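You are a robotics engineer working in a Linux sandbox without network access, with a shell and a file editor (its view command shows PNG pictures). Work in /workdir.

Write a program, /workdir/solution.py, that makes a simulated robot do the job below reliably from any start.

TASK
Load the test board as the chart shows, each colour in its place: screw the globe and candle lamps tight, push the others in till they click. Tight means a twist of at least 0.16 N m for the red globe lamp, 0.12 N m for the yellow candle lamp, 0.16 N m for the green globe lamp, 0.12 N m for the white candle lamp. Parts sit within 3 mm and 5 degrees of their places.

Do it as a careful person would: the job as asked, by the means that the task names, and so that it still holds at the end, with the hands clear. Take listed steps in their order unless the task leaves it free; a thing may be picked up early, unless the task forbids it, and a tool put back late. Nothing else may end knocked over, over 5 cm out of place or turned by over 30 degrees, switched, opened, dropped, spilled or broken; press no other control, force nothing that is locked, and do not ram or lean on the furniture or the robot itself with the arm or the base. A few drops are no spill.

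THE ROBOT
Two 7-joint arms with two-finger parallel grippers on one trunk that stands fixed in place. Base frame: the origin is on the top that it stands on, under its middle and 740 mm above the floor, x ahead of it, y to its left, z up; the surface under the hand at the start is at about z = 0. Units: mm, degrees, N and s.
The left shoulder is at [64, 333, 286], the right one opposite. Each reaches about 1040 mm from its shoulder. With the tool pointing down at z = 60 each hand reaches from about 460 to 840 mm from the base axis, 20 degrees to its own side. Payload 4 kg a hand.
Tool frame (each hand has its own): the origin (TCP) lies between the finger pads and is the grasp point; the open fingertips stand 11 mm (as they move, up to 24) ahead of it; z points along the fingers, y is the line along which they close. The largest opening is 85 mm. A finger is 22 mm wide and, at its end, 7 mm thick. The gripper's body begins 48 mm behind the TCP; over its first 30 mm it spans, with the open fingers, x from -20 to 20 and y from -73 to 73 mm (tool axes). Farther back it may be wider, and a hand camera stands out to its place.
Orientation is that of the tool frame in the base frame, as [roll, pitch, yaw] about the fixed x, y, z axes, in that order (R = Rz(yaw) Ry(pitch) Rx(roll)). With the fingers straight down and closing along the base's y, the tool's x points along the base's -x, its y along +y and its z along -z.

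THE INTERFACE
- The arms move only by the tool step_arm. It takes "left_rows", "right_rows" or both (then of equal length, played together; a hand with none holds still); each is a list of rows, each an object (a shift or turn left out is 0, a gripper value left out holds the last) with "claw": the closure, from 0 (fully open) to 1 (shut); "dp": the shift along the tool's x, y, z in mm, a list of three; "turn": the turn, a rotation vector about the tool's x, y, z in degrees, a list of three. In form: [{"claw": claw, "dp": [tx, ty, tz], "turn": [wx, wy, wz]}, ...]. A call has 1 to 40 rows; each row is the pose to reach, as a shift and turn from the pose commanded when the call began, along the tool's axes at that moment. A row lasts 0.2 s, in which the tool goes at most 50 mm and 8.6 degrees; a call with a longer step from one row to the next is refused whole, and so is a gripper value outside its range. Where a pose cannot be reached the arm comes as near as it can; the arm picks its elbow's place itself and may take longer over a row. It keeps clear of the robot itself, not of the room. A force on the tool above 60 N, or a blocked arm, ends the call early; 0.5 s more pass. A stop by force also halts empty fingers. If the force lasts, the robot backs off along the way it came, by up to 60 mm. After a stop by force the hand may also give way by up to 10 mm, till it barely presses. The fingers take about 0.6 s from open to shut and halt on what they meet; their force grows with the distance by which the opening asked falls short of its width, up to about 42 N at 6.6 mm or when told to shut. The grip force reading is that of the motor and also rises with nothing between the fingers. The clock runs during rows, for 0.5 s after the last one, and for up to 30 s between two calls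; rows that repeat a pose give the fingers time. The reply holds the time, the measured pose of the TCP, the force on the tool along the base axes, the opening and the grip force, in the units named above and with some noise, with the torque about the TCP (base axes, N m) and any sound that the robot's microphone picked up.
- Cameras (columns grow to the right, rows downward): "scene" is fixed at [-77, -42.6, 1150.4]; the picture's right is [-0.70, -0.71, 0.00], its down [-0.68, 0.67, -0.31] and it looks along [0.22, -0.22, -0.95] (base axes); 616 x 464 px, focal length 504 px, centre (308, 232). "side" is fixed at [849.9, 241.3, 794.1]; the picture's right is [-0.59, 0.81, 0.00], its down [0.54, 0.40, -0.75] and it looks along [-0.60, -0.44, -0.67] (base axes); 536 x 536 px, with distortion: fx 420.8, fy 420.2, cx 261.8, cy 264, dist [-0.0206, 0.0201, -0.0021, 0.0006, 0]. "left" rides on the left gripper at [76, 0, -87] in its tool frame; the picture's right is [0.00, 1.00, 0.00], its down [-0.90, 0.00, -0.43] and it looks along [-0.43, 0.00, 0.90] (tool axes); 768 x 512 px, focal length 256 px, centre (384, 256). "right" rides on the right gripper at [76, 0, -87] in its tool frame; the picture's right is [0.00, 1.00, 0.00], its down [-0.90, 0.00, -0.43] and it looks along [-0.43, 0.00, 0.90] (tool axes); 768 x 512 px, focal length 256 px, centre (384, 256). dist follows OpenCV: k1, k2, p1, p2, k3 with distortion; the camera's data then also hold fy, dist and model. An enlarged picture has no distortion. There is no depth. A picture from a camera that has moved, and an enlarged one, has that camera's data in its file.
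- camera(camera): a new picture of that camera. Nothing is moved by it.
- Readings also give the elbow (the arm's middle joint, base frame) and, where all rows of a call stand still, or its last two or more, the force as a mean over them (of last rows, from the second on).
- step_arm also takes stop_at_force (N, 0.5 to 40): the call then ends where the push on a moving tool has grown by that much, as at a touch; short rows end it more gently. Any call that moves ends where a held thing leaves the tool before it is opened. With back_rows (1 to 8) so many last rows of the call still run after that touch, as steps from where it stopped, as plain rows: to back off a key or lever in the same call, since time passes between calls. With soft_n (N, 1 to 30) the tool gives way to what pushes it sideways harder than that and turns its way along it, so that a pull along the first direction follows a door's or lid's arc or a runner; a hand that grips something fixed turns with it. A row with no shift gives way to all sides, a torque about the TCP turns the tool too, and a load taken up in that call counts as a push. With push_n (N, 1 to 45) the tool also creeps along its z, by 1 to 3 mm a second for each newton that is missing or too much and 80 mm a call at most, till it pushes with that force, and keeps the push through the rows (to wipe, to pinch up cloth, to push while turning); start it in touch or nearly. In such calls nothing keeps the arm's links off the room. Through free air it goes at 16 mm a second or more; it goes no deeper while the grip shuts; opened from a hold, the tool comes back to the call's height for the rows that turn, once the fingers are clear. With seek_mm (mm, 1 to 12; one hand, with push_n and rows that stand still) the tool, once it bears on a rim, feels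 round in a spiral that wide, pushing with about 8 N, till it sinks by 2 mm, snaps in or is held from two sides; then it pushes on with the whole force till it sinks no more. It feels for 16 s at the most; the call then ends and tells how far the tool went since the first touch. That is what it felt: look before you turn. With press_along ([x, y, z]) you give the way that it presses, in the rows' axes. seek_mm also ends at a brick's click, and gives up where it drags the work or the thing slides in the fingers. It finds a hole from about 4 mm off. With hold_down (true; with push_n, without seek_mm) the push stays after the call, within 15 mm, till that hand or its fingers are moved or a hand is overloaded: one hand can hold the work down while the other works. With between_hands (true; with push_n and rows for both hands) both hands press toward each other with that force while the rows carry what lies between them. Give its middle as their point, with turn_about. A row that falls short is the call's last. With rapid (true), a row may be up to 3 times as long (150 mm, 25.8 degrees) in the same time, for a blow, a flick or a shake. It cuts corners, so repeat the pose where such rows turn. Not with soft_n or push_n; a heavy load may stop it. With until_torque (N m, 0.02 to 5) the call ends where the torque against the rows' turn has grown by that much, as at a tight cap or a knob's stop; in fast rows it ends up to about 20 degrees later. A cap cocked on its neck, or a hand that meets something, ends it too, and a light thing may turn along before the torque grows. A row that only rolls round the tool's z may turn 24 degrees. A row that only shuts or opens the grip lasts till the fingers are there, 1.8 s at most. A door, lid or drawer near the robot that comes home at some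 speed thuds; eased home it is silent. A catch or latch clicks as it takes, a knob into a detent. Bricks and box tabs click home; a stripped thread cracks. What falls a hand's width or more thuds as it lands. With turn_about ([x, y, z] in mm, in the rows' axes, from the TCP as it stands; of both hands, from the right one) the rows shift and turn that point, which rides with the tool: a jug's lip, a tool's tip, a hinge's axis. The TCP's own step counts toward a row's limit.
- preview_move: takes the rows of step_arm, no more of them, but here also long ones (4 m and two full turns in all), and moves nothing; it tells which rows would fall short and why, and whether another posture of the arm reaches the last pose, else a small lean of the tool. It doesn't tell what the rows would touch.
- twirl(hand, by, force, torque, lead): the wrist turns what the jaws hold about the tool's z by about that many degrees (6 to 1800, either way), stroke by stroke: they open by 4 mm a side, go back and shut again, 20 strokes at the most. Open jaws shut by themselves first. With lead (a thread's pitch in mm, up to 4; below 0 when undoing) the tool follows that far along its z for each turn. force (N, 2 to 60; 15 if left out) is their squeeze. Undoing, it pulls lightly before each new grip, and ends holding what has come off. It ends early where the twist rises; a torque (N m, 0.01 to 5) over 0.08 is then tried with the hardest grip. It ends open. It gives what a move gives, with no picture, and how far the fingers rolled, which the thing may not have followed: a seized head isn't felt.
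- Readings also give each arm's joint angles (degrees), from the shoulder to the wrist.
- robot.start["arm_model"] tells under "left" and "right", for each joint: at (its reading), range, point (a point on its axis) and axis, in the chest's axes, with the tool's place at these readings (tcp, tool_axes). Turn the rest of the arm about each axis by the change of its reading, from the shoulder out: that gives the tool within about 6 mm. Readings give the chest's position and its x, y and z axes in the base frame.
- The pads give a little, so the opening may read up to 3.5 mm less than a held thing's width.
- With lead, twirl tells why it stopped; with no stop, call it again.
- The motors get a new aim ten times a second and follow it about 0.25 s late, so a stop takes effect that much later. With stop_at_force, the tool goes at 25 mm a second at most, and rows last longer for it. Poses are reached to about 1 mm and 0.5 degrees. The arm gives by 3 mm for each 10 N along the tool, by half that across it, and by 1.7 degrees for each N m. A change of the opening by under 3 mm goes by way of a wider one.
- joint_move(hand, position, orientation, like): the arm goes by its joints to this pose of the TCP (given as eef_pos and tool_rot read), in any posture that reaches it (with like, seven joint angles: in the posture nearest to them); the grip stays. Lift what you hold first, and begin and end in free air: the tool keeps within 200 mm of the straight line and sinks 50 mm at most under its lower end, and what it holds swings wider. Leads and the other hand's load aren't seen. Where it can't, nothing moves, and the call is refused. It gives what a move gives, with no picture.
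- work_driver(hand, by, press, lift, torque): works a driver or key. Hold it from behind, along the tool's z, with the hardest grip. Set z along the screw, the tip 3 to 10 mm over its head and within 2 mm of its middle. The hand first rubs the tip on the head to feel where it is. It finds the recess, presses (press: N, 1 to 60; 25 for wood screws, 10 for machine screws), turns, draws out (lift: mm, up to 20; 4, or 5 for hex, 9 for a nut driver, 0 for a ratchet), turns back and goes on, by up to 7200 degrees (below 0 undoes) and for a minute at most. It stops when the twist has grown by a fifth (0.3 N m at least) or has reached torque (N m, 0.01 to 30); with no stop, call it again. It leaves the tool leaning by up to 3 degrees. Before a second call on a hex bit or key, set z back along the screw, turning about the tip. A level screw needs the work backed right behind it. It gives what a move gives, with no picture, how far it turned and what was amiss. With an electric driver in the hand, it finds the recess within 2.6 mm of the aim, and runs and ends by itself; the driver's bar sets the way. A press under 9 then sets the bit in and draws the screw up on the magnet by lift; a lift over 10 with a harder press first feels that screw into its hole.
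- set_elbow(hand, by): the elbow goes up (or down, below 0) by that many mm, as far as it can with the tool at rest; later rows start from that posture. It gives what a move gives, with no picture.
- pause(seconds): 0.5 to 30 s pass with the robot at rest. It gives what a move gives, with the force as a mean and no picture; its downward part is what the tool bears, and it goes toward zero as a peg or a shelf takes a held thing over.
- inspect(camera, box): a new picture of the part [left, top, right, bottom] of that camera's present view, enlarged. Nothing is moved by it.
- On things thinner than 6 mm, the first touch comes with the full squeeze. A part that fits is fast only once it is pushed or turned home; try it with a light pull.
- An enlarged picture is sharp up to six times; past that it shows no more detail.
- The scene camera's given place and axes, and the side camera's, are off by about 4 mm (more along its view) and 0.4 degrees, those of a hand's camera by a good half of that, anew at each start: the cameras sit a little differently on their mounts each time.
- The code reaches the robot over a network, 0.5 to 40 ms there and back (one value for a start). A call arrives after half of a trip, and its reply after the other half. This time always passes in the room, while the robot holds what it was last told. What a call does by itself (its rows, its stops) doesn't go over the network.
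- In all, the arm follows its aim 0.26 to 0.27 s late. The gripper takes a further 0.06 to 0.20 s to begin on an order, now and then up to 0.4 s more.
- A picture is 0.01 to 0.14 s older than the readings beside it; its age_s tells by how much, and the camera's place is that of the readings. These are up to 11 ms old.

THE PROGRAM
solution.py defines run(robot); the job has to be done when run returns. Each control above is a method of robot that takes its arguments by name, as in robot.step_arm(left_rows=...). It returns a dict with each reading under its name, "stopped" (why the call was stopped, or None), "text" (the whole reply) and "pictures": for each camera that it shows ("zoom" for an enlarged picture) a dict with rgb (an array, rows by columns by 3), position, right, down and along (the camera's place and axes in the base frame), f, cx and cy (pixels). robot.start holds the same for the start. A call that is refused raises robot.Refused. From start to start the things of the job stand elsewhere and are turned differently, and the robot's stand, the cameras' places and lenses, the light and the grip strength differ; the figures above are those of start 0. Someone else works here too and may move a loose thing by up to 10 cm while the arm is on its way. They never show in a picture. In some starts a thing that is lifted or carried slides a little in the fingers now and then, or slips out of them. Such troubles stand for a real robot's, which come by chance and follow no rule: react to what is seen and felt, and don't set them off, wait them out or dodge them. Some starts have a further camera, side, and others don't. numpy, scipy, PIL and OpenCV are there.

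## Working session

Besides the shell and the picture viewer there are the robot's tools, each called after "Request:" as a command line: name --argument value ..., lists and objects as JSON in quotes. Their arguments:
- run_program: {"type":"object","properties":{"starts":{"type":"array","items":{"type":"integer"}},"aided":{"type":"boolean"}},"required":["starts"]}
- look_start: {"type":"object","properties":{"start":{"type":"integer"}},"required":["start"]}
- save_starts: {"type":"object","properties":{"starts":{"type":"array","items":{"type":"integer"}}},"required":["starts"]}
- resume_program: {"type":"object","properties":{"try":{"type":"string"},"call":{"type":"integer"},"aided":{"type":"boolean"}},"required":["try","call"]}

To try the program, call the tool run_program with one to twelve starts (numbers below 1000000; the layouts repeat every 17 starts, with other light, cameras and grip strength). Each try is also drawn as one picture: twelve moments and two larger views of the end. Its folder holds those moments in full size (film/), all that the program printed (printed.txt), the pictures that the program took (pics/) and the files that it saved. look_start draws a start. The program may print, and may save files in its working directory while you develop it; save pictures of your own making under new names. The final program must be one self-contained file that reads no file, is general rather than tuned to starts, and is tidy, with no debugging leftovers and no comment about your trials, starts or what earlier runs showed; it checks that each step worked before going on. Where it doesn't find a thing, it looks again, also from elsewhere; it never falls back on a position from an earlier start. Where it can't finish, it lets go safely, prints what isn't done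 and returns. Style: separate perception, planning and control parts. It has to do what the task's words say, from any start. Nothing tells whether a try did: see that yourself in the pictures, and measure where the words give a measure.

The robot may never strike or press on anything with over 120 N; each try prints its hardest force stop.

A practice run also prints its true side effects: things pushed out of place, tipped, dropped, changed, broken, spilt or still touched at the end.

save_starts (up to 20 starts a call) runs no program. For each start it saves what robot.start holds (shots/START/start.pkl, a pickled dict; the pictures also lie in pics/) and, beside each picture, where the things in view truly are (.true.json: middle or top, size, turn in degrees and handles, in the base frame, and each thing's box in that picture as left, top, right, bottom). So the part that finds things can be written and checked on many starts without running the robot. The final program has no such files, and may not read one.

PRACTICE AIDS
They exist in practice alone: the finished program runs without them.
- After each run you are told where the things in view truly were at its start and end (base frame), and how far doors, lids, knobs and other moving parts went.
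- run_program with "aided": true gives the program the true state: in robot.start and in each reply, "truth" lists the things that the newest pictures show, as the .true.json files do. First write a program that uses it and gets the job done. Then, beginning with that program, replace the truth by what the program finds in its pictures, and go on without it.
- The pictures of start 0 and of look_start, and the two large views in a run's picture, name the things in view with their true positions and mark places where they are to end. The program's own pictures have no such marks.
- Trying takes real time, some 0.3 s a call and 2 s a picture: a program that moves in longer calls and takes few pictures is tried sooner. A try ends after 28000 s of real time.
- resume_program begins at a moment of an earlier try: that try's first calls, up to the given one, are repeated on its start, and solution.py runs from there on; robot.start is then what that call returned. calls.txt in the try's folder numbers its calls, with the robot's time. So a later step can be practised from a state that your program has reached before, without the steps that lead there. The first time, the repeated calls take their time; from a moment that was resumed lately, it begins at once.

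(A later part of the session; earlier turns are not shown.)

```bash
cd /workdir; cat src/00_base.py src/10_shapes.py src/15_world.py
```

```text
"""Loads a lamp test board as its chart shows, with two arms and their hand cameras.

Parts of this file: geometry and the shapes of things, perception, planning, control, the job.
Lengths are in mm, angles in degrees, and a pose is a 4 x 4 matrix in the robot's base frame.
"""
import collections
import copy
import functools
import heapq
import itertools
from dataclasses import dataclass, field

import cv2
import numpy as np
from scipy import ndimage
from scipy.optimize import least_squares
from scipy.spatial import ConvexHull
from scipy.spatial.transform import Rotation

# ======================================================================================
# Geometry
# ======================================================================================

X_AXIS, Y_AXIS, UP = np.eye(3)
SIDES = ("left", "right")


def norm(v):
    return np.linalg.norm(v, axis=-1)


def unit(v):
    return v / np.maximum(norm(v), 1e-9)[..., None]


def wrap(angle, period=360.0):
    return (angle + period / 2) % period - period / 2


def heading(v):
    return np.degrees(np.arctan2(v[..., 1], v[..., 0]))


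def angle_between(a, b):
    return np.degrees(np.arccos(np.clip((unit(a) * unit(b)).sum(-1), -1, 1)))


def pose(position=(0, 0, 0), axes=np.eye(3)):
    result = np.eye(4)
    result[:3, :3], result[:3, 3] = axes, position
    return result


def turn(vector, about=(0, 0, 0)):
    """The turn by a rotation vector about a point."""
    axes = cv2.Rodrigues(np.radians(np.asarray(vector, float)))[0]
    return pose(about - axes @ about, axes)


def turn_vector(T):
    return Rotation.from_matrix(T[:3, :3]).as_rotvec(degrees=True)


def swing(a, b):
    """Rotation vector of the smallest turn that takes direction a to b."""
    axis = np.cross(a, b)
    return unit(axis if norm(axis) > 1e-9 else np.cross(a, (0.3, 0.5, 0.8))) * angle_between(a, b)


def flat_pose(x, y, yaw=0.0, z=0.0):
    return pose((x, y, z)) @ turn(UP * yaw)


def raised(T, height):
    return pose(UP * height) @ T


def inverse(T):
    return pose(-T[:3, 3] @ T[:3, :3], T[:3, :3].T)


def place(T, points):
    """Points given in the frame T (or in each of a stack of frames), in the outer frame."""
    points = np.asarray(points, float)
    shift = T[..., :3, 3]
    return points @ np.swapaxes(T[..., :3, :3], -1, -2) + (shift if points.ndim == 1 else shift[..., None, :])


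def grid(*axes):
    return np.stack(np.meshgrid(*axes, indexing="ij"), -1).reshape(-1, len(axes)).astype(float)


def spaced(low, high, step):
    return np.linspace(low, high, int(np.ceil((high - low) / step)) + 1)


@dataclass(eq=False)
class Solid:
    """A box or a cylinder along its z, grown all round by a radius."""
    pose: np.ndarray
    half: tuple
    radius: float = 0.0
    round: bool = False

    def moved(self, T):
        return Solid(T @ self.pose, self.half, self.radius, self.round)

    def distance(self, points):
        local = np.abs((points - self.pose[:3, 3]) @ self.pose[:3, :3])
        if self.round:
            beyond = np.stack([norm(local[..., :2]) - self.half[0], local[..., 2] - self.half[2]], -1)
        else:
            beyond = local - self.half
        return norm(np.maximum(beyond, 0)) + np.minimum(beyond.max(-1), 0) - self.radius

    def corners(self):
        """Points whose convex hull is the solid, or a little more."""
        if self.round or self.radius:
            around = np.radians(np.arange(0, 360, 22.5))
            r, h = self.half[0] + self.radius, self.half[2] + 0.7 * self.radius
            return place(self.pose, [(r * np.cos(a), r * np.sin(a), z) for a in around for z in (-h, h)])
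        return place(self.pose, grid(*[(-h, h) for h in self.half]))


def box(x, y, z):
    """The box between two bounds on each axis."""
    bounds = np.array([x, y, z], float)
    return Solid(pose(bounds.mean(1)), tuple(np.ptp(bounds, axis=1) / 2))


def cylinder(radius, z, x=0.0, y=0.0):
    return Solid(pose((x, y, np.mean(z))), (radius, radius, np.ptp(z) / 2), round=True)


def rod(a, b, radius):
    along = np.subtract(b, a)
    return Solid(pose(np.add(a, b) / 2) @ turn(swing(UP, along)), (0, 0, norm(along) / 2), radius)


class Obstacles:
    """A set of solids that tells how far points are from them."""

    def __init__(self, solids):
        self.solids = list(solids)
        centres = np.array([s.pose[:3, 3] for s in self.solids]).reshape(-1, 3)
        reach = np.array([np.abs(s.pose[:3, :3]) @ s.half + s.radius for s in self.solids]).reshape(-1, 3)
        self.low, self.high = centres - reach, centres + reach

    def distance(self, points, limit=30.0):
        """The distance of each point from the nearest solid, up to a limit."""
        flat = points.reshape(-1, 3)
        result = np.full(len(flat), float(limit))
        x, y, z = np.ascontiguousarray(flat.T)
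        near = (self.low - limit < flat.max(0)).all(1) & (self.high + limit > flat.min(0)).all(1)
        for i in np.flatnonzero(near):
            low, high = self.low[i] - limit, self.high[i] + limit
            close = np.flatnonzero((z < high[2]) & (y > low[1]) & (y < high[1]) & (x > low[0]) & (x < high[0]))
            if len(close):
                result[close] = np.minimum(result[close], self.solids[i].distance(flat[close]))
        return result.reshape(points.shape[:-1])

    def hides(self, eye, points):
        """Whether a solid lies between the eye and each of the points."""
        shares = np.linspace(0, 1, 60)[1:-1, None] ** 1.5
        return (self.distance(points[..., None, :] + shares * (eye - points)[..., None, :], 1.0) < 0).any(-1)


# ======================================================================================
# The shapes of the lamps, of the things around them and of the robot's hands
# ======================================================================================

@dataclass(eq=False)
class Piece:
    """A convex piece of a lamp. Its finish is a colour's name, or "own" for the lamp's colour."""
    finish: str
    corners: np.ndarray
    solids: list

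    def hull(self):
        return ConvexHull(self.corners)

    def contains(self, points):
        return (points @ self.hull.equations[:, :3].T + self.hull.equations[:, 3]).max(1) < 0


def lathed(finish, profile, x=0.0):
    """A round piece, given by (height, radius) pairs."""
    around = np.radians(np.arange(0, 360, 10))
    corners = np.array([(x + r * np.cos(a), r * np.sin(a), z) for z, r in profile for a in around])
    heights, radii = np.transpose(profile)
    cuts = spaced(heights[0], heights[-1], 9.0 if np.ptp(radii) > 5 else 100.0)
    solids = [cylinder(np.interp(np.linspace(a, b, 5), heights, radii).max(), (a, b), x)
              for a, b in zip(cuts, cuts[1:])]
    return Piece(finish, corners, solids)


def block(finish, length, width, heights, x=0.0):
    solid = box((x - length / 2, x + length / 2), (-width / 2, width / 2), heights)
    return Piece(finish, solid.corners(), [solid])


@dataclass(eq=False)
class Hold:
    """Where the jaws can close on a lamp."""
    width: float
    heights: tuple              # along the lamp, the best first
    directions: tuple = ()      # from the lamp's x, where its shape sets them
    flat: bool = False          # whether the jaws turn the lamp until its flats lie on them
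    cost: float = 0.0


@dataclass(eq=False)
class Kind:
    """A type of lamp. Its frame starts at the tip of its base: z runs to its top, x along its plug."""
    name: str
    colours: tuple
    pieces: list
    holds: list
    socket_top: float
    socket_half: tuple      # outer half sizes of the socket, across and along the board
    lead: float = 0.0       # of its thread; 0 for a lamp that is pushed in
    tight: float = 0.0      # the least twist that counts as tight, N m

    def corners(self):
        return np.vstack([piece.corners for piece in self.pieces])

    def length(self):
        return self.corners[:, 2].max()

    def heart(self):
        """The middle of the largest piece that has the lamp's colour."""
        own = max((p.corners for p in self.pieces if p.finish == "own"), key=lambda c: np.ptp(c, axis=0).prod())
        return UP * (0.6 * own[:, 2].min() + 0.4 * own[:, 2].max())

    def solids(self):
        return [solid for piece in self.pieces for solid in piece.solids]

    def surface(self):
        """Points spread evenly over its surface, with the outward direction and the finish at each."""
        random, parts = np.random.default_rng(0), []
        for piece in self.pieces:
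            triangles = piece.corners[piece.hull.simplices]
            areas = norm(np.cross(triangles[:, 1] - triangles[:, 0], triangles[:, 2] - triangles[:, 0])) / 2
            picked = random.choice(len(areas), int(areas.sum() / 2), p=areas / areas.sum())
            points = np.einsum("nk,nkj->nj", random.dirichlet((1, 1, 1), len(picked)), triangles[picked])
            normals = piece.hull.equations[picked, :3]
            bare = ~np.any([other.contains(points + 0.5 * normals) for other in self.pieces], axis=0)
            parts.append((points[bare], normals[bare], np.full(bare.sum(), piece.finish, object)))
        points, normals, finishes = map(np.concatenate, zip(*parts))
        picked, distance = [], np.full(len(points), np.inf)
        while len(picked) < 160:
            picked.append(distance.argmax())
            distance = np.minimum(distance, norm(points - points[picked[-1]]))
        return points[picked], normals[picked], finishes[picked]

    def skin(self):
        """Points for collision checks."""
        return np.vstack([self.surface[0], self.corners[::7]])


GLOBE = Kind(
    "globe", ("red", "green"),
    [lathed("metal", [(0, 4.5), (1.5, 5.5), (4, 9), (7, 12), (8.5, 13), (26, 13)]),
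     lathed("own", [(26, 13), (32, 13.7)]),
     lathed("own", [(32, 13.7), (40, 15.5)]),
     lathed("own", [(40, 15.5), (47, 19)]),
     lathed("own", [(47, 19), (55, 22.7), (59.5, 24.1), (64, 24.5), (70, 23.7), (75, 21.5), (80, 18),
                    (85, 11.5), (87.3, 5.5), (88, 0.1)])],
    holds=[Hold(48.5, (63.5,))], socket_top=50.0, socket_half=(21, 21), lead=3.6, tight=0.16)
CANDLE = Kind(
    "candle", ("yellow", "white"),
    [lathed("metal", [(0, 3), (3, 4.3), (6, 6.3), (8, 6.9), (23, 6.9)]),
     lathed("own", [(23, 8.2), (29, 10.3)]),
     lathed("own", [(29, 10.3), (37, 15), (44, 17), (50, 17.5), (58, 17), (66, 15), (75, 11.7), (84, 8),
                    (92, 3.3), (94, 1)])],
    holds=[Hold(34.5, (51,))], socket_top=49.0, socket_half=(15, 15), lead=2.8, tight=0.12)
TUBE = Kind(
    "tube", ("black", "teal"),
    [block("own", 15.6, 12.3, (0, 16)), block("own", 32.4, 18, (16, 37))]
    + [lathed("white", [(37, 6.2), (95, 6.2), (98, 5.4), (100.2, 3.1), (101, 0.1)], x) for x in (-7.3, 7.3)],
    holds=[Hold(12.4, (78, 60), (90, 270), flat=True), Hold(27, (78, 60), (0, 180), cost=0.5),
           Hold(32.4, (33,), (0, 180), flat=True, cost=0.5)],
    socket_top=43.5, socket_half=(12, 19))
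CAPSULE = Kind(
    "capsule", ("pink", "purple"),
    [block("white", 13, 5, (0, 12.5)), lathed("white", [(12.5, 8.4), (24, 8.4)]),
     lathed("own", [(24, 8), (50, 8), (53.5, 7.3), (56.2, 5.2), (57.6, 2.6), (58, 0.1)])],
    holds=[Hold(16.4, (41, 46))], socket_top=40.6, socket_half=(9, 13))
SPOT = Kind(
    "spot", ("blue", "orange"),
    [block("metal", 1.6, 1.6, (0, 7), x) for x in (-2.65, 2.65)]
    + [block("white", 16, 10, (7, 18)), lathed("metal", [(18, 9), (26, 16.5), (34, 21.5), (39.5, 24)]),
       lathed("own", [(39.5, 25), (47, 25)])],
    holds=[Hold(48.3, (43.5,), tuple(range(15, 360, 30)), flat=True)], socket_top=43.0, socket_half=(11, 14))
KINDS = (GLOBE, CANDLE, SPOT, CAPSULE, TUBE)

# The board's frame: x from its front row to its back row, y to the left along the rows.
BOARD_HALF, BOARD_TOP = (80.0, 187.5), 22.0
SEAT_HEIGHT = 28.0      # of the tip of a lamp that is home
THREAD_TURNS = 3.0      # from where a thread takes to where it is home
SOCKETS = ([(kind, -38.0, 150.0 - 60 * i) for i, kind in enumerate((TUBE, CAPSULE, SPOT, CAPSULE, SPOT, TUBE))]
           + [(kind, 38.0, 126.0 - 84 * i) for i, kind in enumerate((GLOBE, CANDLE, GLOBE, CANDLE))])
BOARD_SOLIDS = [box((-BOARD_HALF[0], BOARD_HALF[0]), (-BOARD_HALF[1], BOARD_HALF[1]), (0, BOARD_TOP))]
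SOCKET_SOLIDS = [cylinder(k.socket_half[0], (BOARD_TOP, k.socket_top), x, y) if k.lead else
                 box((x - k.socket_half[0], x + k.socket_half[0]), (y - k.socket_half[1], y + k.socket_half[1]),
                     (BOARD_TOP, k.socket_top)) for k, x, y in SOCKETS]

# The chart is an A3 sheet on a slanted stand. On the sheet x runs up the slope and y to the left.
SHEET = pose((-97, 0, 0)) @ turn(Y_AXIS * -60)
SHEET_X, SHEET_Y = (8.0, 305.0), (-210.0, 210.0)
CHART_SOLIDS = [box((-2, 308), SHEET_Y, (-70, 1)).moved(SHEET), box((-15, 105), SHEET_Y, (0, 140))]
CHART_CELLS = ([({TUBE: 86.0, CAPSULE: 102.0, SPOT: 107.0}[kind], y * 1.067) for kind, _, y in SOCKETS[:6]]
               + [(221.0, y * 1.067) for _, _, y in SOCKETS[6:]])      # the drawing for each socket

CARRIER_HALF, CARRIER_TOP = (66.0, 92.0), 6.0
CARRIER_HOLDERS = ((37, -60, 20), (37, 0, 14), (37, 60, 20), (-34, -35, 14), (-34, 35, 14))
CARRIER_SOLIDS = ([box((-66, 66), (-92, 92), (0, CARRIER_TOP))]
                  + [box((x - r, x + r), (y - r, y + r), (0, 25)) for x, y, r in CARRIER_HOLDERS])
CRATE_HALF, CRATE_TOP = (85.0, 130.0), 90.0
CRATE_SOLIDS = [box((-85, 85), (-130, 130), (0, CRATE_TOP))]

# The trunk's post stands at the origin. The bench has a low back board, and walls may stand beside it.
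POST_SOLIDS = [cylinder(51, (0, 38)), box((-46, 46), (-32, 32), (30, 58)), cylinder(30, (50, 90)),
               box((-115, 67), (-31, 31), (83, 104)), rod((-3, 0, 100), (-180, 0, 500), 24)]
BENCH_X, BENCH_HALF_WIDTH = (-100.0, 725.0), 650.0

PAD_HALF_WIDTH, PAD_LENGTH, FULL_OPENING = 11.0, 37.5, 85.0
HAND_CAMERA = pose((76, 0, -87), np.array([(0, 1, 0), (-0.9026, 0, -0.4304), (-0.4304, 0, 0.9026)]).T)


def fingertip(opening):
    """How far the fingertips stand ahead of the TCP."""
    return np.sqrt(57.0 ** 2 - (opening / 2 - 4.5) ** 2) - 32.3


def hand_parts(opening):
    """The hand as prisms in the tool frame: (x bounds, outline in y and z). The two pads come first."""
    t, h = fingertip(opening), opening / 2
    finger = [(11.0, [(h, t), (h + 7, t), (h + 7, t - PAD_LENGTH), (h, t - PAD_LENGTH)]),
              (8.0, [(h + 7, t - 5), (h + 13, t - 8), (h + 14, t - 38), (h + 7, t - 38)]),
              (19.5, [(h + 1, t - 39), (h + 13, t - 39), (19, -88), (7, -88)]),
              (14.0, [(h + 7, t - 38), (h + 20, t - 40), (h + 32, t - 52), (68 + h / 8, -68 - h / 5),
                      (64, -100), (30, -100)])]
    parts = [((-x, x), np.multiply(outline, (side, 1))) for x, outline in finger for side in (1, -1)]
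    for x, y, z in (((-20, 20), 36, (-50, -80)), ((-39, 39), 39, (-75, -140)), ((-62, -39), 20, (-80, -125))):
        parts.append((x, np.array([(-y, z[0]), (y, z[0]), (y, z[1]), (-y, z[1])], float)))
    return parts


@functools.lru_cache(maxsize=None)
def hand_points(opening):
    """Points on the surface of the hand, its camera and the wrist, for collision checks."""
    mounts = [((58, 96), 18, (-76, -116)), ((39, 60), 12, (-100, -135)), ((35, 80), 47, (-138, -180))]
    mounts = [(x, np.array([(-y, z[0]), (y, z[0]), (y, z[1]), (-y, z[1])], float)) for x, y, z in mounts]
    points = []
    for i, (x, outline) in enumerate(hand_parts(opening) + mounts):
        step = 6.0 if i < 4 else 13.0
        rim = np.vstack([np.linspace(a, b, int(norm(b - a) / step) + 1, endpoint=False)
                         for a, b in zip(outline, np.roll(outline, -1, 0))])
        face = [p for p in grid(*[spaced(a, b, step) for a, b in zip(outline.min(0), outline.max(0))])
                if cv2.pointPolygonTest(outline.astype(np.float32), tuple(p), True) > 3]
        points += [(a, *p) for a in spaced(*x, step + 2) for p in rim] + [(a, *p) for a in x for p in face]
    around = np.radians(np.arange(0, 360, 24))
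    points += [(45 * np.cos(a), 45 * np.sin(a), -z) for a in around for z in range(140, 270, 20)]
    return np.array(points)


@dataclass(eq=False)
class Lamp:
    kind: Kind
    colour: str
    pose: np.ndarray = None     # None while its place is not known
    socket: int = None
    done: bool = False
    tries: int = 0

    def __str__(self):
        return f"{self.colour} {self.kind.name} lamp"


@dataclass(eq=False)
class World:
    """What is known about the things on the bench."""
    columns: list               # the solids on which the arms stand
    board: np.ndarray = None
    chart: np.ndarray = None
    crate: np.ndarray = None
    carriers: list = field(default_factory=list)
    lamps: list = field(default_factory=lambda: [Lamp(k, colour) for k in KINDS for colour in k.colours])

    def seat(self, lamp):
        """The pose of a lamp that is home in its socket."""
        _, x, y = SOCKETS[lamp.socket]
        return self.board @ flat_pose(x, y, 90, SEAT_HEIGHT)

    def solids(self, without=(), socket=None, board=True):
        """All solids on the bench, leaving out some lamps, the socket with a number, or the whole board."""
        sockets = [solid for i, solid in enumerate(SOCKET_SOLIDS) if i != socket]
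        things = [(self.board if board else None, BOARD_SOLIDS + sockets)]
        things += [(self.chart, CHART_SOLIDS), (self.crate, CRATE_SOLIDS)]
        things += [(carrier, CARRIER_SOLIDS) for carrier in self.carriers]
        things += [(lamp.pose, lamp.kind.solids) for lamp in self.lamps if lamp not in without]
        return POST_SOLIDS + [solid.moved(T) for T, solids in things if T is not None for solid in solids]

    def surroundings(self):
        """The bench itself, the space beyond its left end, and space in which things not yet found may be."""
        solids = [box((-500, 1500), (-2000, 2000), (-100, 0)), box((BENCH_X[1], 800), (-2000, 2000), (0, 100))]
        if self.board is not None:
            solids.append(box((-500, 1500), self.board[1, 3] + BENCH_HALF_WIDTH + np.array([50, 500]), (0, 1500)))
        if self.chart is None:
            solids.append(box((440, 800), (-2000, 2000), (0, 270)))
        return solids
```

```bash
cd /workdir; cat src/20_view.py src/22_search.py
```

```text
# ======================================================================================
# Perception: pictures
# ======================================================================================

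# Each pixel gets one of these labels. Hues: (from, to, least saturation), with the bench's mat at MAT_HUE.
MAT_HUE, MAT_VALUE = 160.0, 0.5
HUES = {"red": (-12, 15, 0.4), "orange": (16, 39, 0.3), "yellow": (39, 66, 0.35), "green": (90, 146, 0.3),
        "mat": (146, 173, 0.25), "teal": (173, 203, 0.3), "blue": (205, 245, 0.18), "purple": (252, 305, 0.2),
        "pink": (312, 348, 0.13)}
LABEL = {name: i for i, name in enumerate(("hidden", "grey", "white", "black", *HUES, "known"))}


def weights(default=0.0, **by_label):
    """A table of values by label. Hidden pixels count nothing."""
    return np.array([0.0] + [by_label.get(name, default) for name in list(LABEL)[1:]], np.float32)


def to_hsv(rgb):
    return cv2.cvtColor(rgb.astype(np.float32), cv2.COLOR_RGB2HSV)


@dataclass(eq=False)
class Optics:
    """What has been learnt about a camera: how it sits on its mount, and its colours."""
    correction: np.ndarray = field(default_factory=lambda: np.eye(4))
    gains: np.ndarray = field(default_factory=lambda: np.full(3, 1 / 255, np.float32))
    hue_shift: float = 0.0

    def balance(self, pictures):
        """Sets the gains so that pale things on the mat are neutral and the mat has its usual hue and brightness."""
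        rgb = np.vstack([picture[::4, ::4] for picture in pictures]) / 255
        hue, saturation, value = np.moveaxis(to_hsv(rgb), -1, 0)
        mat = (np.abs(hue - MAT_HUE) < 22) & (saturation > 0.35) & (value > 0.2)
        if mat.mean() < 0.01:
            return
        level = np.median(value[mat])
        pale = (saturation < 0.25) & (value > level) & (value < 0.97) & (ndimage.uniform_filter(1.0 * mat, 15) > 0.45)
        white = np.median(rgb[pale] / rgb[pale][:, 1:2], axis=0) if pale.sum() > 30 else np.ones(3)
        self.gains = (MAT_VALUE / level / white / 255).astype(np.float32)
        self.hue_shift = MAT_HUE - np.median(to_hsv(rgb / white)[mat][:, 0])

    def labels(self, rgb):
        hue, saturation, value = np.moveaxis(to_hsv(cv2.GaussianBlur(rgb * self.gains, (0, 0), 0.7)), -1, 0)
        hue = hue + self.hue_shift * (np.abs(hue - MAT_HUE) < 50)
        hue = np.where(hue > 348, hue - 360, hue)
        labels = np.full(hue.shape, LABEL["grey"], np.uint8)
        for name, (low, high, least) in HUES.items():
            labels[(hue >= low) & (hue < high) & (saturation > least)] = LABEL[name]
        mat = (labels == LABEL["mat"]).astype(np.float32)
        light = (cv2.blur(value * mat, (151, 151)) + 0.02 * MAT_VALUE) / (cv2.blur(mat, (151, 151)) + 0.02)
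        labels[(labels == LABEL["grey"]) & (value > 1.33 * light)] = LABEL["white"]
        labels[(value < 0.58 * light) & (value * saturation < 0.065)] = LABEL["black"]
        return labels


class View:
    """A picture with its camera's pose. Fingers and arms in front of the scene are labelled as hidden."""

    def __init__(self, picture, optics, arms=(), tool=None, opening=None):
        self.rgb, self.optics, self.tool = picture["rgb"], optics, tool
        self.given = pose(picture["position"], np.transpose([picture[k] for k in ("right", "down", "along")]))
        self.focal, self.centre = picture["f"], np.array([picture["cx"], picture["cy"]]) - 0.5
        self.size = np.array(self.rgb.shape[1::-1])
        shapes = [solid.corners() for solid in arms]
        if tool is not None:
            shapes += [place(tool, [(x, *p) for x in bounds for p in outline]) for bounds, outline in hand_parts(opening)]
        self.covered = self.stencil(shapes, grow=0.012 * self.focal)
        self.marked = None      # the labels without what the fixtures account for

    @property
    def pose(self):
        return self.given @ self.optics.correction

    @property
    def eye(self):
        return self.pose[:3, 3]

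    def labels(self):
        return self.optics.labels(self.rgb) * ~self.covered

    def project(self, points):
        local = place(inverse(self.pose), points)
        return self.centre + self.focal * local[..., :2] / np.maximum(local[..., 2:], 1e-3)

    def pixel_size(self, point):
        """How many mm one pixel spans at a point."""
        return max((point - self.eye) @ self.pose[:3, 2], 1.0) / self.focal

    def stencil(self, shapes, grow=0.0):
        """The pixels that convex shapes, each given by its corners, would cover."""
        mask = np.zeros(self.rgb.shape[:2], np.uint8)
        for corners in shapes:
            corners = corners[place(inverse(self.pose), corners)[:, 2] > 5]
            if len(corners) > 2:
                hull = cv2.convexHull(np.round(np.clip(self.project(corners), -2e4, 2e4)).astype(np.int32))
                cv2.fillConvexPoly(mask, hull, 1)
                if grow:
                    cv2.polylines(mask, [hull], True, 1, int(2 * grow) + 1)
        return mask > 0

    def lookup(self, pixels, image=None):
        """The labels (or the values of another image) at pixels; 0 outside the picture."""
        image = self.labels if image is None else image
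        u, v = np.moveaxis(np.floor(np.clip(pixels, -9, 9999) + 0.5).astype(np.int32), -1, 0)
        inside = (u >= 0) & (v >= 0) & (u < self.size[0]) & (v < self.size[1])
        return image[v * inside, u * inside] * inside

    def tones(self, pixels):
        """Colours at rows of pixels, as brightness and two chroma values that shadows change little."""
        rgb = cv2.remap(self.rgb, pixels.astype(np.float32), None, cv2.INTER_LINEAR) * self.optics.gains
        total = rgb.sum(-1, keepdims=True) + 0.25
        chroma = rgb @ np.array([(1.3, -1.3, 0), (-1.0, -1.0, 2.0)]).T / total
        return np.concatenate([0.8 * np.sqrt(total), chroma], -1)


# ======================================================================================
# Perception: finding things
# ======================================================================================

class Pattern:
    """Points on and around a thing, each with a table of how well the labels suit it."""

    def __init__(self, groups):
        self.points = np.vstack([points for points, _, _ in groups])
        self.tables = np.vstack([np.tile(table * share / len(points), (len(points), 1)) for points, table, share in groups])
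        self.tables /= sum(share for _, _, share in groups)

    def score(self, views, poses, images=None):
        """How well the views agree with the thing in each pose: about 1 if well, 0 or less if not."""
        scores, rows = [], np.arange(len(self.points))
        for some in np.array_split(np.asarray(poses), len(poses) * len(rows) // 200000 + 1):
            points, total, count = place(some, self.points), 0.0, 0.3
            for view, image in zip(views, images or [None] * len(views)):
                labels = view.lookup(view.project(points), image)
                total, count = total + self.tables[rows, labels], count + (labels > 0)
            scores.append((total / count).sum(-1))
        return np.concatenate(scores)


def climb(score, start, spread, pivot=(0, 0, 0), rounds=6):
    """Random search for the best pose near a start. The spread is (x, y, z, turns about them). Returns (score, pose)."""
    random, best = np.random.default_rng(0), start
    for scale in 0.7 ** np.arange(rounds):
        steps = random.normal(size=(120, 6)) * spread * scale
        steps = np.vstack([steps, -steps])
        centre = place(best, pivot)
        scores = score(nudged(best, steps, centre))
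        best = nudged(best, steps[np.argsort(scores)[-15:]].mean(0, keepdims=True), centre)[0]
    return score(best[None])[0], best


def nudged(T, steps, centre):
    """A pose shifted and turned about a centre by each of some steps."""
    turns = Rotation.from_rotvec(steps[:, 3:], degrees=True).as_matrix()
    poses = np.tile(T, (len(steps), 1, 1))
    poses[:, :3, :3] = turns @ T[:3, :3]
    poses[:, :3, 3] = turns @ (T[:3, 3] - centre) + centre + steps[:, :3]
    return poses


def distinct(points, scores, apart, count):
    """Indices of the best-scoring points that lie apart from each other."""
    scores, picked = np.array(scores, float), []
    while len(picked) < count and scores.max(initial=-np.inf) > -np.inf:
        picked.append(scores.argmax())
        scores[norm(points - points[picked[-1]]) < apart] = -np.inf
    return picked


def rectangle(half, z, step=25.0, centre=(0, 0)):
    """Points round a level rectangle."""
    xs, ys = (spaced(-h, h, step) for h in half)
    rim = np.vstack([grid(xs, ys[[0, -1]]), grid(xs[[0, -1]], ys[1:-1])]) + centre
    return np.column_stack([rim, np.full(len(rim), z)])


def socket_rim(number, inset=0.0, count=32):
    """Points round the top edge of a socket in the board's frame, with the outward direction at each."""
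    kind, x, y = SOCKETS[number]
    if kind.lead:
        around = np.radians(np.arange(count) * 360 / count)
        outward = rim = np.column_stack([np.cos(around), np.sin(around)])
    else:
        outward = np.repeat([(1, 0), (0, 1), (-1, 0), (0, -1)], count // 4, axis=0)
        rim = outward + outward[:, ::-1] * np.tile(np.linspace(-0.75, 0.75, count // 4), 4)[:, None]
    points = rim * np.subtract(kind.socket_half, inset) + (x, y)
    return np.column_stack([points, np.full(count, kind.socket_top)]), np.column_stack([outward, np.zeros(count)])


PALE = weights(-0.5, grey=1, white=1, black=0.5, mat=-1)
MAT = weights(0, grey=-0.5, white=-0.5, mat=1)
WHITE, NOT_WHITE = weights(-0.3, white=1, mat=-1), weights(0, grey=1, black=1, white=-1, mat=-1)
SOCKET_TOPS = [(np.vstack([socket_rim(i, 3, 8)[0] for i in range(len(SOCKETS))]), WHITE, 1)]
BOARD = Pattern(SOCKET_TOPS + [(rectangle(np.subtract(BOARD_HALF, 6), BOARD_TOP, 40), NOT_WHITE, 0.7),
                               (grid([0], np.arange(-160, 161, 40), [BOARD_TOP]), NOT_WHITE, 0.3),
                               (rectangle(np.add(BOARD_HALF, 12), 10, 40), MAT, 1)])
CHART = Pattern([(place(SHEET, rectangle((141, 203), 0, 40, (156, 0))), weights(-0.5, white=1, grey=0.3, mat=-1), 1),
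                 (place(SHEET, np.array([(x, y, 0) for x, y in CHART_CELLS])), weights(1, white=0, grey=0, mat=-1), 1),
                 (place(SHEET, grid([-10], np.arange(-200, 201, 40), [5])), MAT, 0.5),
                 (place(SHEET, grid(np.arange(15, 100, 20), (-220, 220), [0])), MAT, 0.5)])
CRATE = Pattern([(rectangle(np.subtract(CRATE_HALF, 8), CRATE_TOP), weights(-1, red=1), 1),
                 (rectangle(np.subtract(CRATE_HALF, 20), 5, 40), weights(-1, red=1), 0.5),
                 (rectangle(np.add(CRATE_HALF, 14), CRATE_TOP), weights(0.6, red=-1), 0.5)])
CARRIER = Pattern([(rectangle(np.subtract(CARRIER_HALF, 6), CARRIER_TOP), PALE, 1),
                   (rectangle(np.add(CARRIER_HALF, 7), CARRIER_TOP / 2), MAT, 1),
                   (np.array([(x, y, 10) for x, y, _ in CARRIER_HOLDERS]), weights(0, black=1), 0.2)])


def find_upright(pattern, views, xs, ys, yaws, least, count=1):
    """The poses of things that stand flat on the bench, searched on a grid of places and headings."""
    centres = grid(xs, ys, [0])
    poses = np.tile([turn(UP * yaw) for yaw in yaws], (len(centres), 1, 1))
    poses[:, :3, 3] = np.repeat(centres, len(yaws), axis=0)
    seeds = poses[distinct(poses[:, :3, 3], pattern.score(views, poses), 60, count + 3)]
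    fits = [climb(lambda some: pattern.score(views, some), T, (10, 10, 0, 0, 0, 5)) for T in seeds]
    best = distinct(np.array([T[:3, 3] for _, T in fits]), [score for score, _ in fits], 120, count)
    return [fits[i][1] for i in best if fits[i][0] > least]


def find_fixtures(world, views):
    """Looks for the board, the chart and the crate where they are not yet known."""
    if world.board is None:
        world.board = next(iter(find_upright(BOARD, views, range(180, 440, 20), range(-500, 501, 20),
                                             range(-30, 31, 10), 0.35)), None)
    if world.board is None:
        return
    y = int(world.board[1, 3])
    if world.chart is None:
        world.chart = next(iter(find_upright(CHART, views, range(480, 680, 20), range(y - 500, y + 500, 20),
                                             range(-30, 31, 10), 0.35)), None)
    if world.crate is None:
        world.crate = next(iter(find_upright(CRATE, views, range(400, 700, 30), range(y - 600, y + 600, 30),
                                             range(-90, 90, 22), 0.35)), None)


def find_carriers(world, views):
    y = int(world.board[1, 3])
    ys = [v for v in range(y - 560, y + 561, 25) if abs(v - y) > BOARD_HALF[1]]
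    found = find_upright(CARRIER, views, range(120, 500, 25), ys, range(-90, 90, 20), 0.4, count=2)
    both_ways = [np.array([T, T @ turn(UP * 180)]) for T in found]
    world.carriers = [poses[CARRIER.score(views, poses).argmax()] for poses in both_ways]


def read_chart(world, views):
    """Gives each lamp the socket at whose place the chart draws its colour. Returns whether all are clear."""
    patch = grid((-4, 0, 4), (-4, 0, 4), [0])
    sheet = (world.chart @ SHEET)[None]
    facing = [view for view in views if angle_between(view.eye - sheet[0, :3, 3], sheet[0, :3, 2]) < 72]
    for kind in KINDS if facing else ():
        lamps = [lamp for lamp in world.lamps if lamp.kind is kind]
        orders = list(itertools.permutations(i for i, socket in enumerate(SOCKETS) if socket[0] is kind))
        scores = [Pattern([(patch + (*CHART_CELLS[i], 0), weights(0, **{lamp.colour: 1}), 1)
                           for lamp, i in zip(lamps, order)]).score(facing, sheet)[0] for order in orders]
        if np.ptp(scores) > 0.2:
            for lamp, number in zip(lamps, orders[np.argmax(scores)]):
                lamp.socket = number
    return all(lamp.socket is not None for lamp in world.lamps)


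def suits(finish, colour):
    """How well each label suits a piece of a lamp."""
    if finish == "own" and colour in HUES:
        low, high = sorted((HUES[colour][0], MAT_HUE))
        blends = {name: 0.3 for name, hues in HUES.items() if low < hues[0] < high}
        return weights(-0.2, **{**blends, "white": 0.1, "grey": 0, "known": -0.5, "mat": -1, colour: 1})
    table = {"white": dict(white=1, grey=0.6, black=-0.2), "black": dict(white=-0.3, grey=0.5, black=1),
             "metal": dict(white=0.5, grey=0.5, black=0.5)}[colour if finish == "own" else finish]
    return weights(-0.2, **{colour: 0.1, **table, "known": -0.1, "mat": -1})


def mark_known(view, world):
    """The labels of a view, with those that the bench's fixtures account for changed to known or hidden."""
    labels = view.labels.copy()
    neutral = np.isin(labels, [LABEL[name] for name in ("grey", "white", "black")])

    def covers(T, solids, grow=4.0):
        corners = [place(T, solid.corners()) for solid in solids] if T is not None else []
        return view.stencil(corners, min(grow / view.pixel_size(corners[0][0]), 20)) if corners else False

    rays = grid(*map(np.arange, labels.shape))[:, ::-1] - view.centre
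    rays = np.column_stack([rays, np.full(len(rays), view.focal)]) @ view.pose[:3, :3].T
    x, y = (view.eye[:2] + rays[:, :2] * view.eye[2] / np.maximum(-rays[:, 2:], 1e-6)).T.reshape(2, *labels.shape)
    known = (x < BENCH_X[0] + 8) | (x > BENCH_X[1] - 8) | (np.abs(y - world.board[1, 3]) > BENCH_HALF_WIDTH - 8)
    known |= covers(world.board, BOARD_SOLIDS) & (labels != LABEL["white"])
    for carrier in world.carriers:
        known |= covers(carrier, CARRIER_SOLIDS) & (labels == LABEL["grey"])
    labels[neutral & (known | covers(world.board, SOCKET_SOLIDS, 2.0))] = LABEL["known"]
    hidden = covers(world.crate, CRATE_SOLIDS, 8.0) & (neutral | (labels == LABEL["red"]))
    hidden |= covers(np.eye(4), POST_SOLIDS + world.columns) & (neutral | (labels == LABEL["blue"]))
    hidden |= covers(world.chart, CHART_SOLIDS) & (labels != LABEL["mat"])
    return labels * ~hidden
```

```bash
cd /workdir; cat src/24_fit.py src/26_lamps.py
```

```text
# ======================================================================================
# Perception: measuring by edges
# ======================================================================================

MOUNT_SHIFT, MOUNT_TURN = 2.0, 0.3      # about how far a camera sits off its given pose
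LIKELY, CERTAIN = 0.45, 9.0             # merits from which a lamp counts as found


@dataclass(eq=False)
class Edges:
    """Points of a model's outline in one view, and where along their normals the picture has its edges."""
    view: View
    points: np.ndarray
    normals: np.ndarray
    found: np.ndarray       # pixels
    strength: np.ndarray    # 0 where no edge was found, up to 1
    pixel_size: float

    def misses(self, T):
        """How far the outline of the model in a pose lies from the edges, in mm."""
        return ((self.view.project(place(T, self.points)) - self.found) * self.normals).sum(-1) * self.pixel_size

    def residuals(self, T):
        misses = self.misses(T) / (0.2 + 0.35 * self.pixel_size)
        return 0.4 * self.strength * misses / (1 + 0.25 * misses ** 2) ** 0.25


def find_edges(view, T, points, normals, reach, rate):
    """Searches across an outline, up to a reach in mm. rate(step in tone, label inside, label outside) is 0 to 1."""
    pixel_size = view.pixel_size(place(T, points.mean(0)))
    pace = float(np.clip(0.15 / pixel_size, 0.5, 1.5))
    half = int(max(reach / pixel_size, 1.5) / pace) + 4
    offsets = np.arange(-half, half + 1) * pace
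    pixels = view.project(place(T, points))
    lines = pixels[:, None] + offsets[:, None] * normals[:, None]
    aside = normals[:, None, ::-1] * (1, -1) * pace * 1.5
    tones = sum(view.tones(lines + k * aside) for k in (-1, 0, 1)) / 3
    steps = -4.0 * ndimage.gaussian_filter1d(tones, 1.6, axis=1, order=1, mode="nearest")
    size = norm(steps)
    peaks = (size >= np.roll(size, 1, 1)) & (size > np.roll(size, -1, 1)) & (np.abs(offsets) <= (half - 3) * pace)
    apart = max(2.0, 4 * pace) * normals[:, None]
    ratings = peaks * rate(steps, view.lookup(lines - apart), view.lookup(lines + apart))
    best = (ratings * np.exp(-0.7 * (offsets / offsets[-4]) ** 2)).argmax(1).clip(1, 2 * half - 1)
    rows = np.arange(len(points))
    before, at, after = (size[rows, best + k] for k in (-1, 0, 1))
    shift = offsets[best] + pace * np.clip(0.5 * (before - after) / np.minimum(before - 2 * at + after, -1e-9), -1, 1)
    return Edges(view, points, normals, pixels + shift[:, None] * normals, ratings[rows, best], pixel_size)


def in_sight(view, points, obstacles, margin=2.0):
    """Whether points lie in the picture with nothing in front of them."""
    pixels = view.project(points)
    around = pixels[:, None] + (3 + margin / view.pixel_size(points.mean(0))) * grid((-1, 1), (-1, 1))
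    seen = (view.lookup(around) > 0).all(1)
    if seen.any():
        seen[seen] = ~obstacles.hides(view.eye, points[seen] + 2.5 * unit(view.eye - points[seen]))
    return seen


def socket_edges(view, board, obstacles, reach):
    """The far edges and the sides of the sockets' tops; in steep views their near edges too."""
    points, outward = (np.vstack(parts) for parts in zip(*map(socket_rim, range(len(SOCKETS)))))
    placed = place(board, points)
    sight = unit(placed - view.eye)
    seen = in_sight(view, placed, obstacles) & (sight[:, 2] < -0.6)
    if seen.sum() < 40:
        return None
    points, outward, placed = points[seen], outward[seen] @ board[:3, :3].T, placed[seen]
    along = unit(view.project(placed + np.cross(UP, outward)) - view.project(placed))
    normals = along[:, ::-1] * (1, -1)
    normals *= np.sign((normals * (view.project(placed + outward) - view.project(placed))).sum(1, keepdims=True))
    edges = find_edges(view, board, points, normals, reach,
                       lambda step, inside, outside: np.tanh(np.maximum(step[..., 0] - 0.02, 0) / 0.12))
    wall = np.maximum(-(sight[seen] * outward).sum(1), 0) * 20 / edges.pixel_size
    edges.strength *= np.where((wall > 0.5) & (wall < 6), 0.2, 1.0)
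    return edges


def calibrate(world, views):
    """Fits the board's pose, and how each camera sits on its mount, to the edges of the sockets."""
    cameras = list({view.optics: None for view in views})
    start, obstacles = world.board, Obstacles(world.solids(board=False))
    tops = Pattern(SOCKET_TOPS)

    def apply(values):
        for optics, v in zip(cameras, values[3:].reshape(-1, 6)):
            optics.correction = pose(v[:3] * MOUNT_SHIFT) @ turn(v[3:] * MOUNT_TURN)
        return start @ flat_pose(*values[:3])

    values = np.r_[np.zeros(3), np.ravel([np.r_[c.correction[:3, 3] / MOUNT_SHIFT, turn_vector(c.correction) / MOUNT_TURN]
                                          for c in cameras])]
    boards = [climb(lambda some: tops.score([view], some), start, (4, 4, 0, 0, 0, 0.3), rounds=5)[1] for view in views]
    for reach in (3.0, 2.0, 1.2, 1.0):
        edges = [e for view, board in zip(views, boards) if (e := socket_edges(view, board, obstacles, reach))]

        def residuals(v):
            board = apply(v)
            return np.concatenate([v[:3] / 50, v[3:]] + [e.residuals(board) for e in edges])

        values = least_squares(residuals, values, max_nfev=10).x
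        boards = [apply(values)] * len(views)
    world.board = boards[0]
    return edges


def lamp_edges(view, lamp, T, obstacles, reach):
    """The edges along the outline of a lamp and between its pieces of different finish."""
    hulls = []
    for piece in lamp.kind.pieces:
        pixels = view.project(place(T, piece.corners))
        order = cv2.convexHull(pixels.astype(np.float32), returnPoints=False)[:, 0]
        order = np.append(order, order[0])
        sides = np.diff(pixels[order], axis=0)
        hulls.append((piece, order, pixels[order], norm(sides), unit(sides)[:, ::-1] * (1, -1)))
    pixel_size, eye_height = view.pixel_size(place(T, lamp.kind.heart)), place(inverse(T), view.eye)[2]
    found = []
    for piece, order, pixels, lengths, normals in hulls:
        ends = np.r_[0, np.cumsum(lengths)]
        along = np.arange(0, ends[-1], max(1.5 / pixel_size, 2.0))
        points = np.column_stack([np.interp(along, ends, c) for c in piece.corners[order].T])
        outward = normals[np.searchsorted(ends, along, "right") - 1]
        beyond = view.project(place(T, points)) + outward * 0.4 / pixel_size
        shown = np.ones(len(points), bool)
        for other, _, rim, _, rim_normals in hulls:
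            low, high = other.corners[:, 2].min(), other.corners[:, 2].max()
            in_front = eye_height > low if low > piece.corners[0, 2] else eye_height < high
            if other is not piece and (in_front or other.finish == piece.finish):
                shown &= (beyond @ rim_normals.T - (rim[:-1] * rim_normals).sum(1)).max(1) > 0
        table = suits(piece.finish, lamp.colour)
        found.append((points[shown], outward[shown], np.tile(table, (shown.sum(), 1))))
    points, normals, tables = (np.vstack(parts) for parts in zip(*found))
    seen = in_sight(view, place(T, points), obstacles, 0.5)
    if seen.sum() < 12:
        return None
    rows, tables = np.arange(seen.sum())[:, None], tables[seen]

    def rate(step, inside, outside):
        plausible = np.clip(0.6 + 0.55 * tables[rows, inside], 0, 1) * np.where(tables[rows, outside] == 1, 0.45, 1)
        return np.tanh(np.maximum(norm(step) - 0.025, 0) / 0.1) * plausible * (outside > 0) * (inside > 0)

    return find_edges(view, T, points[seen], normals[seen], reach, rate)


def fit_lamp(lamp, views, start, obstacles, spread, reaches=(6, 4, 2.5, 1.5, 1), axes=np.eye(3)):
    """Fits a lamp's outline to its edges. The spread tells how far the start may be off, along and about
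    some axes, at the lamp's heart. Returns (share of the outline that lies on an edge, pose)."""
    centre, values, edges = place(start, lamp.kind.heart), np.zeros(6), []

    def moved(v):
        return pose(axes @ (v * spread)[:3]) @ turn(axes @ (v * spread)[3:], centre) @ start

    for reach in reaches:
        edges = [e for view in views if (e := lamp_edges(view, lamp, moved(values), obstacles, reach))]
        if not edges:
            return 0.0, start

        def residuals(v):
            T = moved(v)
            return np.concatenate([v] + [e.residuals(T) for e in edges])

        values = least_squares(residuals, values, max_nfev=6).x
    T = moved(values)
    return np.concatenate([e.strength * np.exp(-(e.misses(T) / (0.5 + 0.5 * e.pixel_size)) ** 2) for e in edges]).mean(), T


class LampSearch:
    """Finds the pose of a lamp in some views: coarsely by their labels, then finely by their edges."""

    def __init__(self, world, lamp, views):
        self.world, self.lamp, self.kind, self.images = world, lamp, lamp.kind, {}
        others = [place(other.pose, piece.corners) for other in world.lamps
                  if other is not lamp and other.pose is not None for piece in other.kind.pieces]
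        for view in views:
            if view.marked is None:
                view.marked = mark_known(view, world)
            self.images[view] = view.marked * ((view.marked == LABEL["mat"]) | ~view.stencil(others, 2.0))
        self.obstacles = Obstacles(world.solids(without=[lamp]) + world.columns)
        self.tables = np.array([suits(finish, lamp.colour) for finish in self.kind.surface[2]])

    def best_views(self, point, count=6):
        views = [view for view, image in self.images.items() if view.lookup(view.project(point[None]), image)[0]]
        return sorted(views, key=lambda view: view.pixel_size(point))[:count]

    def match(self, poses, views):
        """The lamp's area in the pictures, weighted by how well the labels suit it."""
        points, normals, _ = self.kind.surface
        points, total, count = place(poses, points), 0.0, 1.0
        for view in views:
            labels = view.lookup(view.project(points), self.images[view])
            towards = np.einsum("nij,ni->nj", poses[:, :3, :3], unit(view.eye - points[:, 0]))
            total += 4 * (self.tables[np.arange(len(normals)), labels] * np.maximum(towards @ normals.T, 0)).mean(1)
            count += (labels > 0).mean(1)
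        return total / count - 0.05 * np.maximum(-points[..., 2].min(1), 0)

    def seeds(self, centre, reach):
        """Points at which several views show the lamp's colour."""
        if centre is None:
            xs, ys = spaced(*BENCH_X, 7), self.world.board[1, 3] + spaced(-BENCH_HALF_WIDTH, BENCH_HALF_WIDTH, 7)
        else:
            xs, ys = (c + spaced(-reach, reach, 5) for c in centre[:2])
        cells = grid(xs, ys, np.arange(9, 90, 13))
        table = np.maximum(suits("own", self.lamp.colour), -0.4)
        labels = np.array([view.lookup(view.project(cells), image) for view, image in self.images.items()])
        votes = table[labels].sum(0) / ((labels > 0).sum(0) + 1.5)
        cells, votes = cells[votes > 0.12], votes[votes > 0.12]
        return cells[distinct(cells, votes, 15, 6 if self.lamp.colour in HUES else 30)]

    def guesses(self, seeds):
        """A few likely standing poses and a few likely other ones, with the lamp's heart near a seed."""
        rolls = (0, 90) if self.kind is TUBE else (0,)
        turns = np.array([turn(UP * yaw) @ turn(Y_AXIS * tilt) @ turn(UP * roll)
                          for tilt in (0, 35, 60, 80, 100, 125) for yaw in range(0, 360, 24) for roll in rolls])
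        poses = np.tile(turns, (len(seeds), 1, 1, 1))
        poses[..., :3, 3] = seeds[:, None] - turns[:, :3, :3] @ self.kind.heart
        poses[:, turns[:, 2, 2] > 0.99, 2, 3] = 2.0
        poses[..., 2, 3] -= np.minimum(place(poses, self.kind.surface[0])[..., 2].min(-1), 0)
        scores = np.concatenate([self.match(some, self.best_views(seed) or self.images) for seed, some in zip(seeds, poses)])
        poses = poses.reshape(-1, 4, 4)
        ends, standing = np.hstack([poses[:, :3, 3], place(poses, UP * self.kind.length)]), poses[:, 2, 2] > 0.99
        return [poses[group][i] for group, count in ((standing, 3), (~standing, 5))
                for i in distinct(ends[group], scores[group], 0.5 * self.kind.length, count)]

    def refine(self, guess):
        """Returns (merit, pose) for the best pose near a guess. The merit of a true pose is about 1."""
        views, leans = self.best_views(place(guess, self.kind.heart)), guess[2, 2] < 0.99
        if len(views) < 2:
            return 0.0, guess
        T = climb(lambda poses: self.match(poses, views), guess, (4, 4, 3, 10 * leans, 10 * leans, 12),
                  self.kind.heart, rounds=4)[1]
        fit, T = fit_lamp(self.lamp, views, T, self.obstacles, (5, 5, 5, 15 * leans, 15 * leans, 15))
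        points = place(T, self.kind.surface[0])
        gap = min(self.obstacles.distance(points).min(), points[:, 2].min())
        unlikely = 0.03 * max(-4 - gap, gap - 5, 0) + 0.06 * leans + 0.3 / len(views)
        return fit + 0.7 * self.match(T[None], views)[0] - unlikely, T

    def find(self, centre=None, reach=130.0):
        """Returns (merit, pose) for the best pose anywhere on the bench, or near a point."""
        best, seeds = (0.0, None), self.seeds(centre, reach)
        for guess in self.guesses(seeds) if len(seeds) else ():
            best = max(best, self.refine(guess), key=lambda result: result[0])
            if best[0] > CERTAIN:
                break
        return best
```

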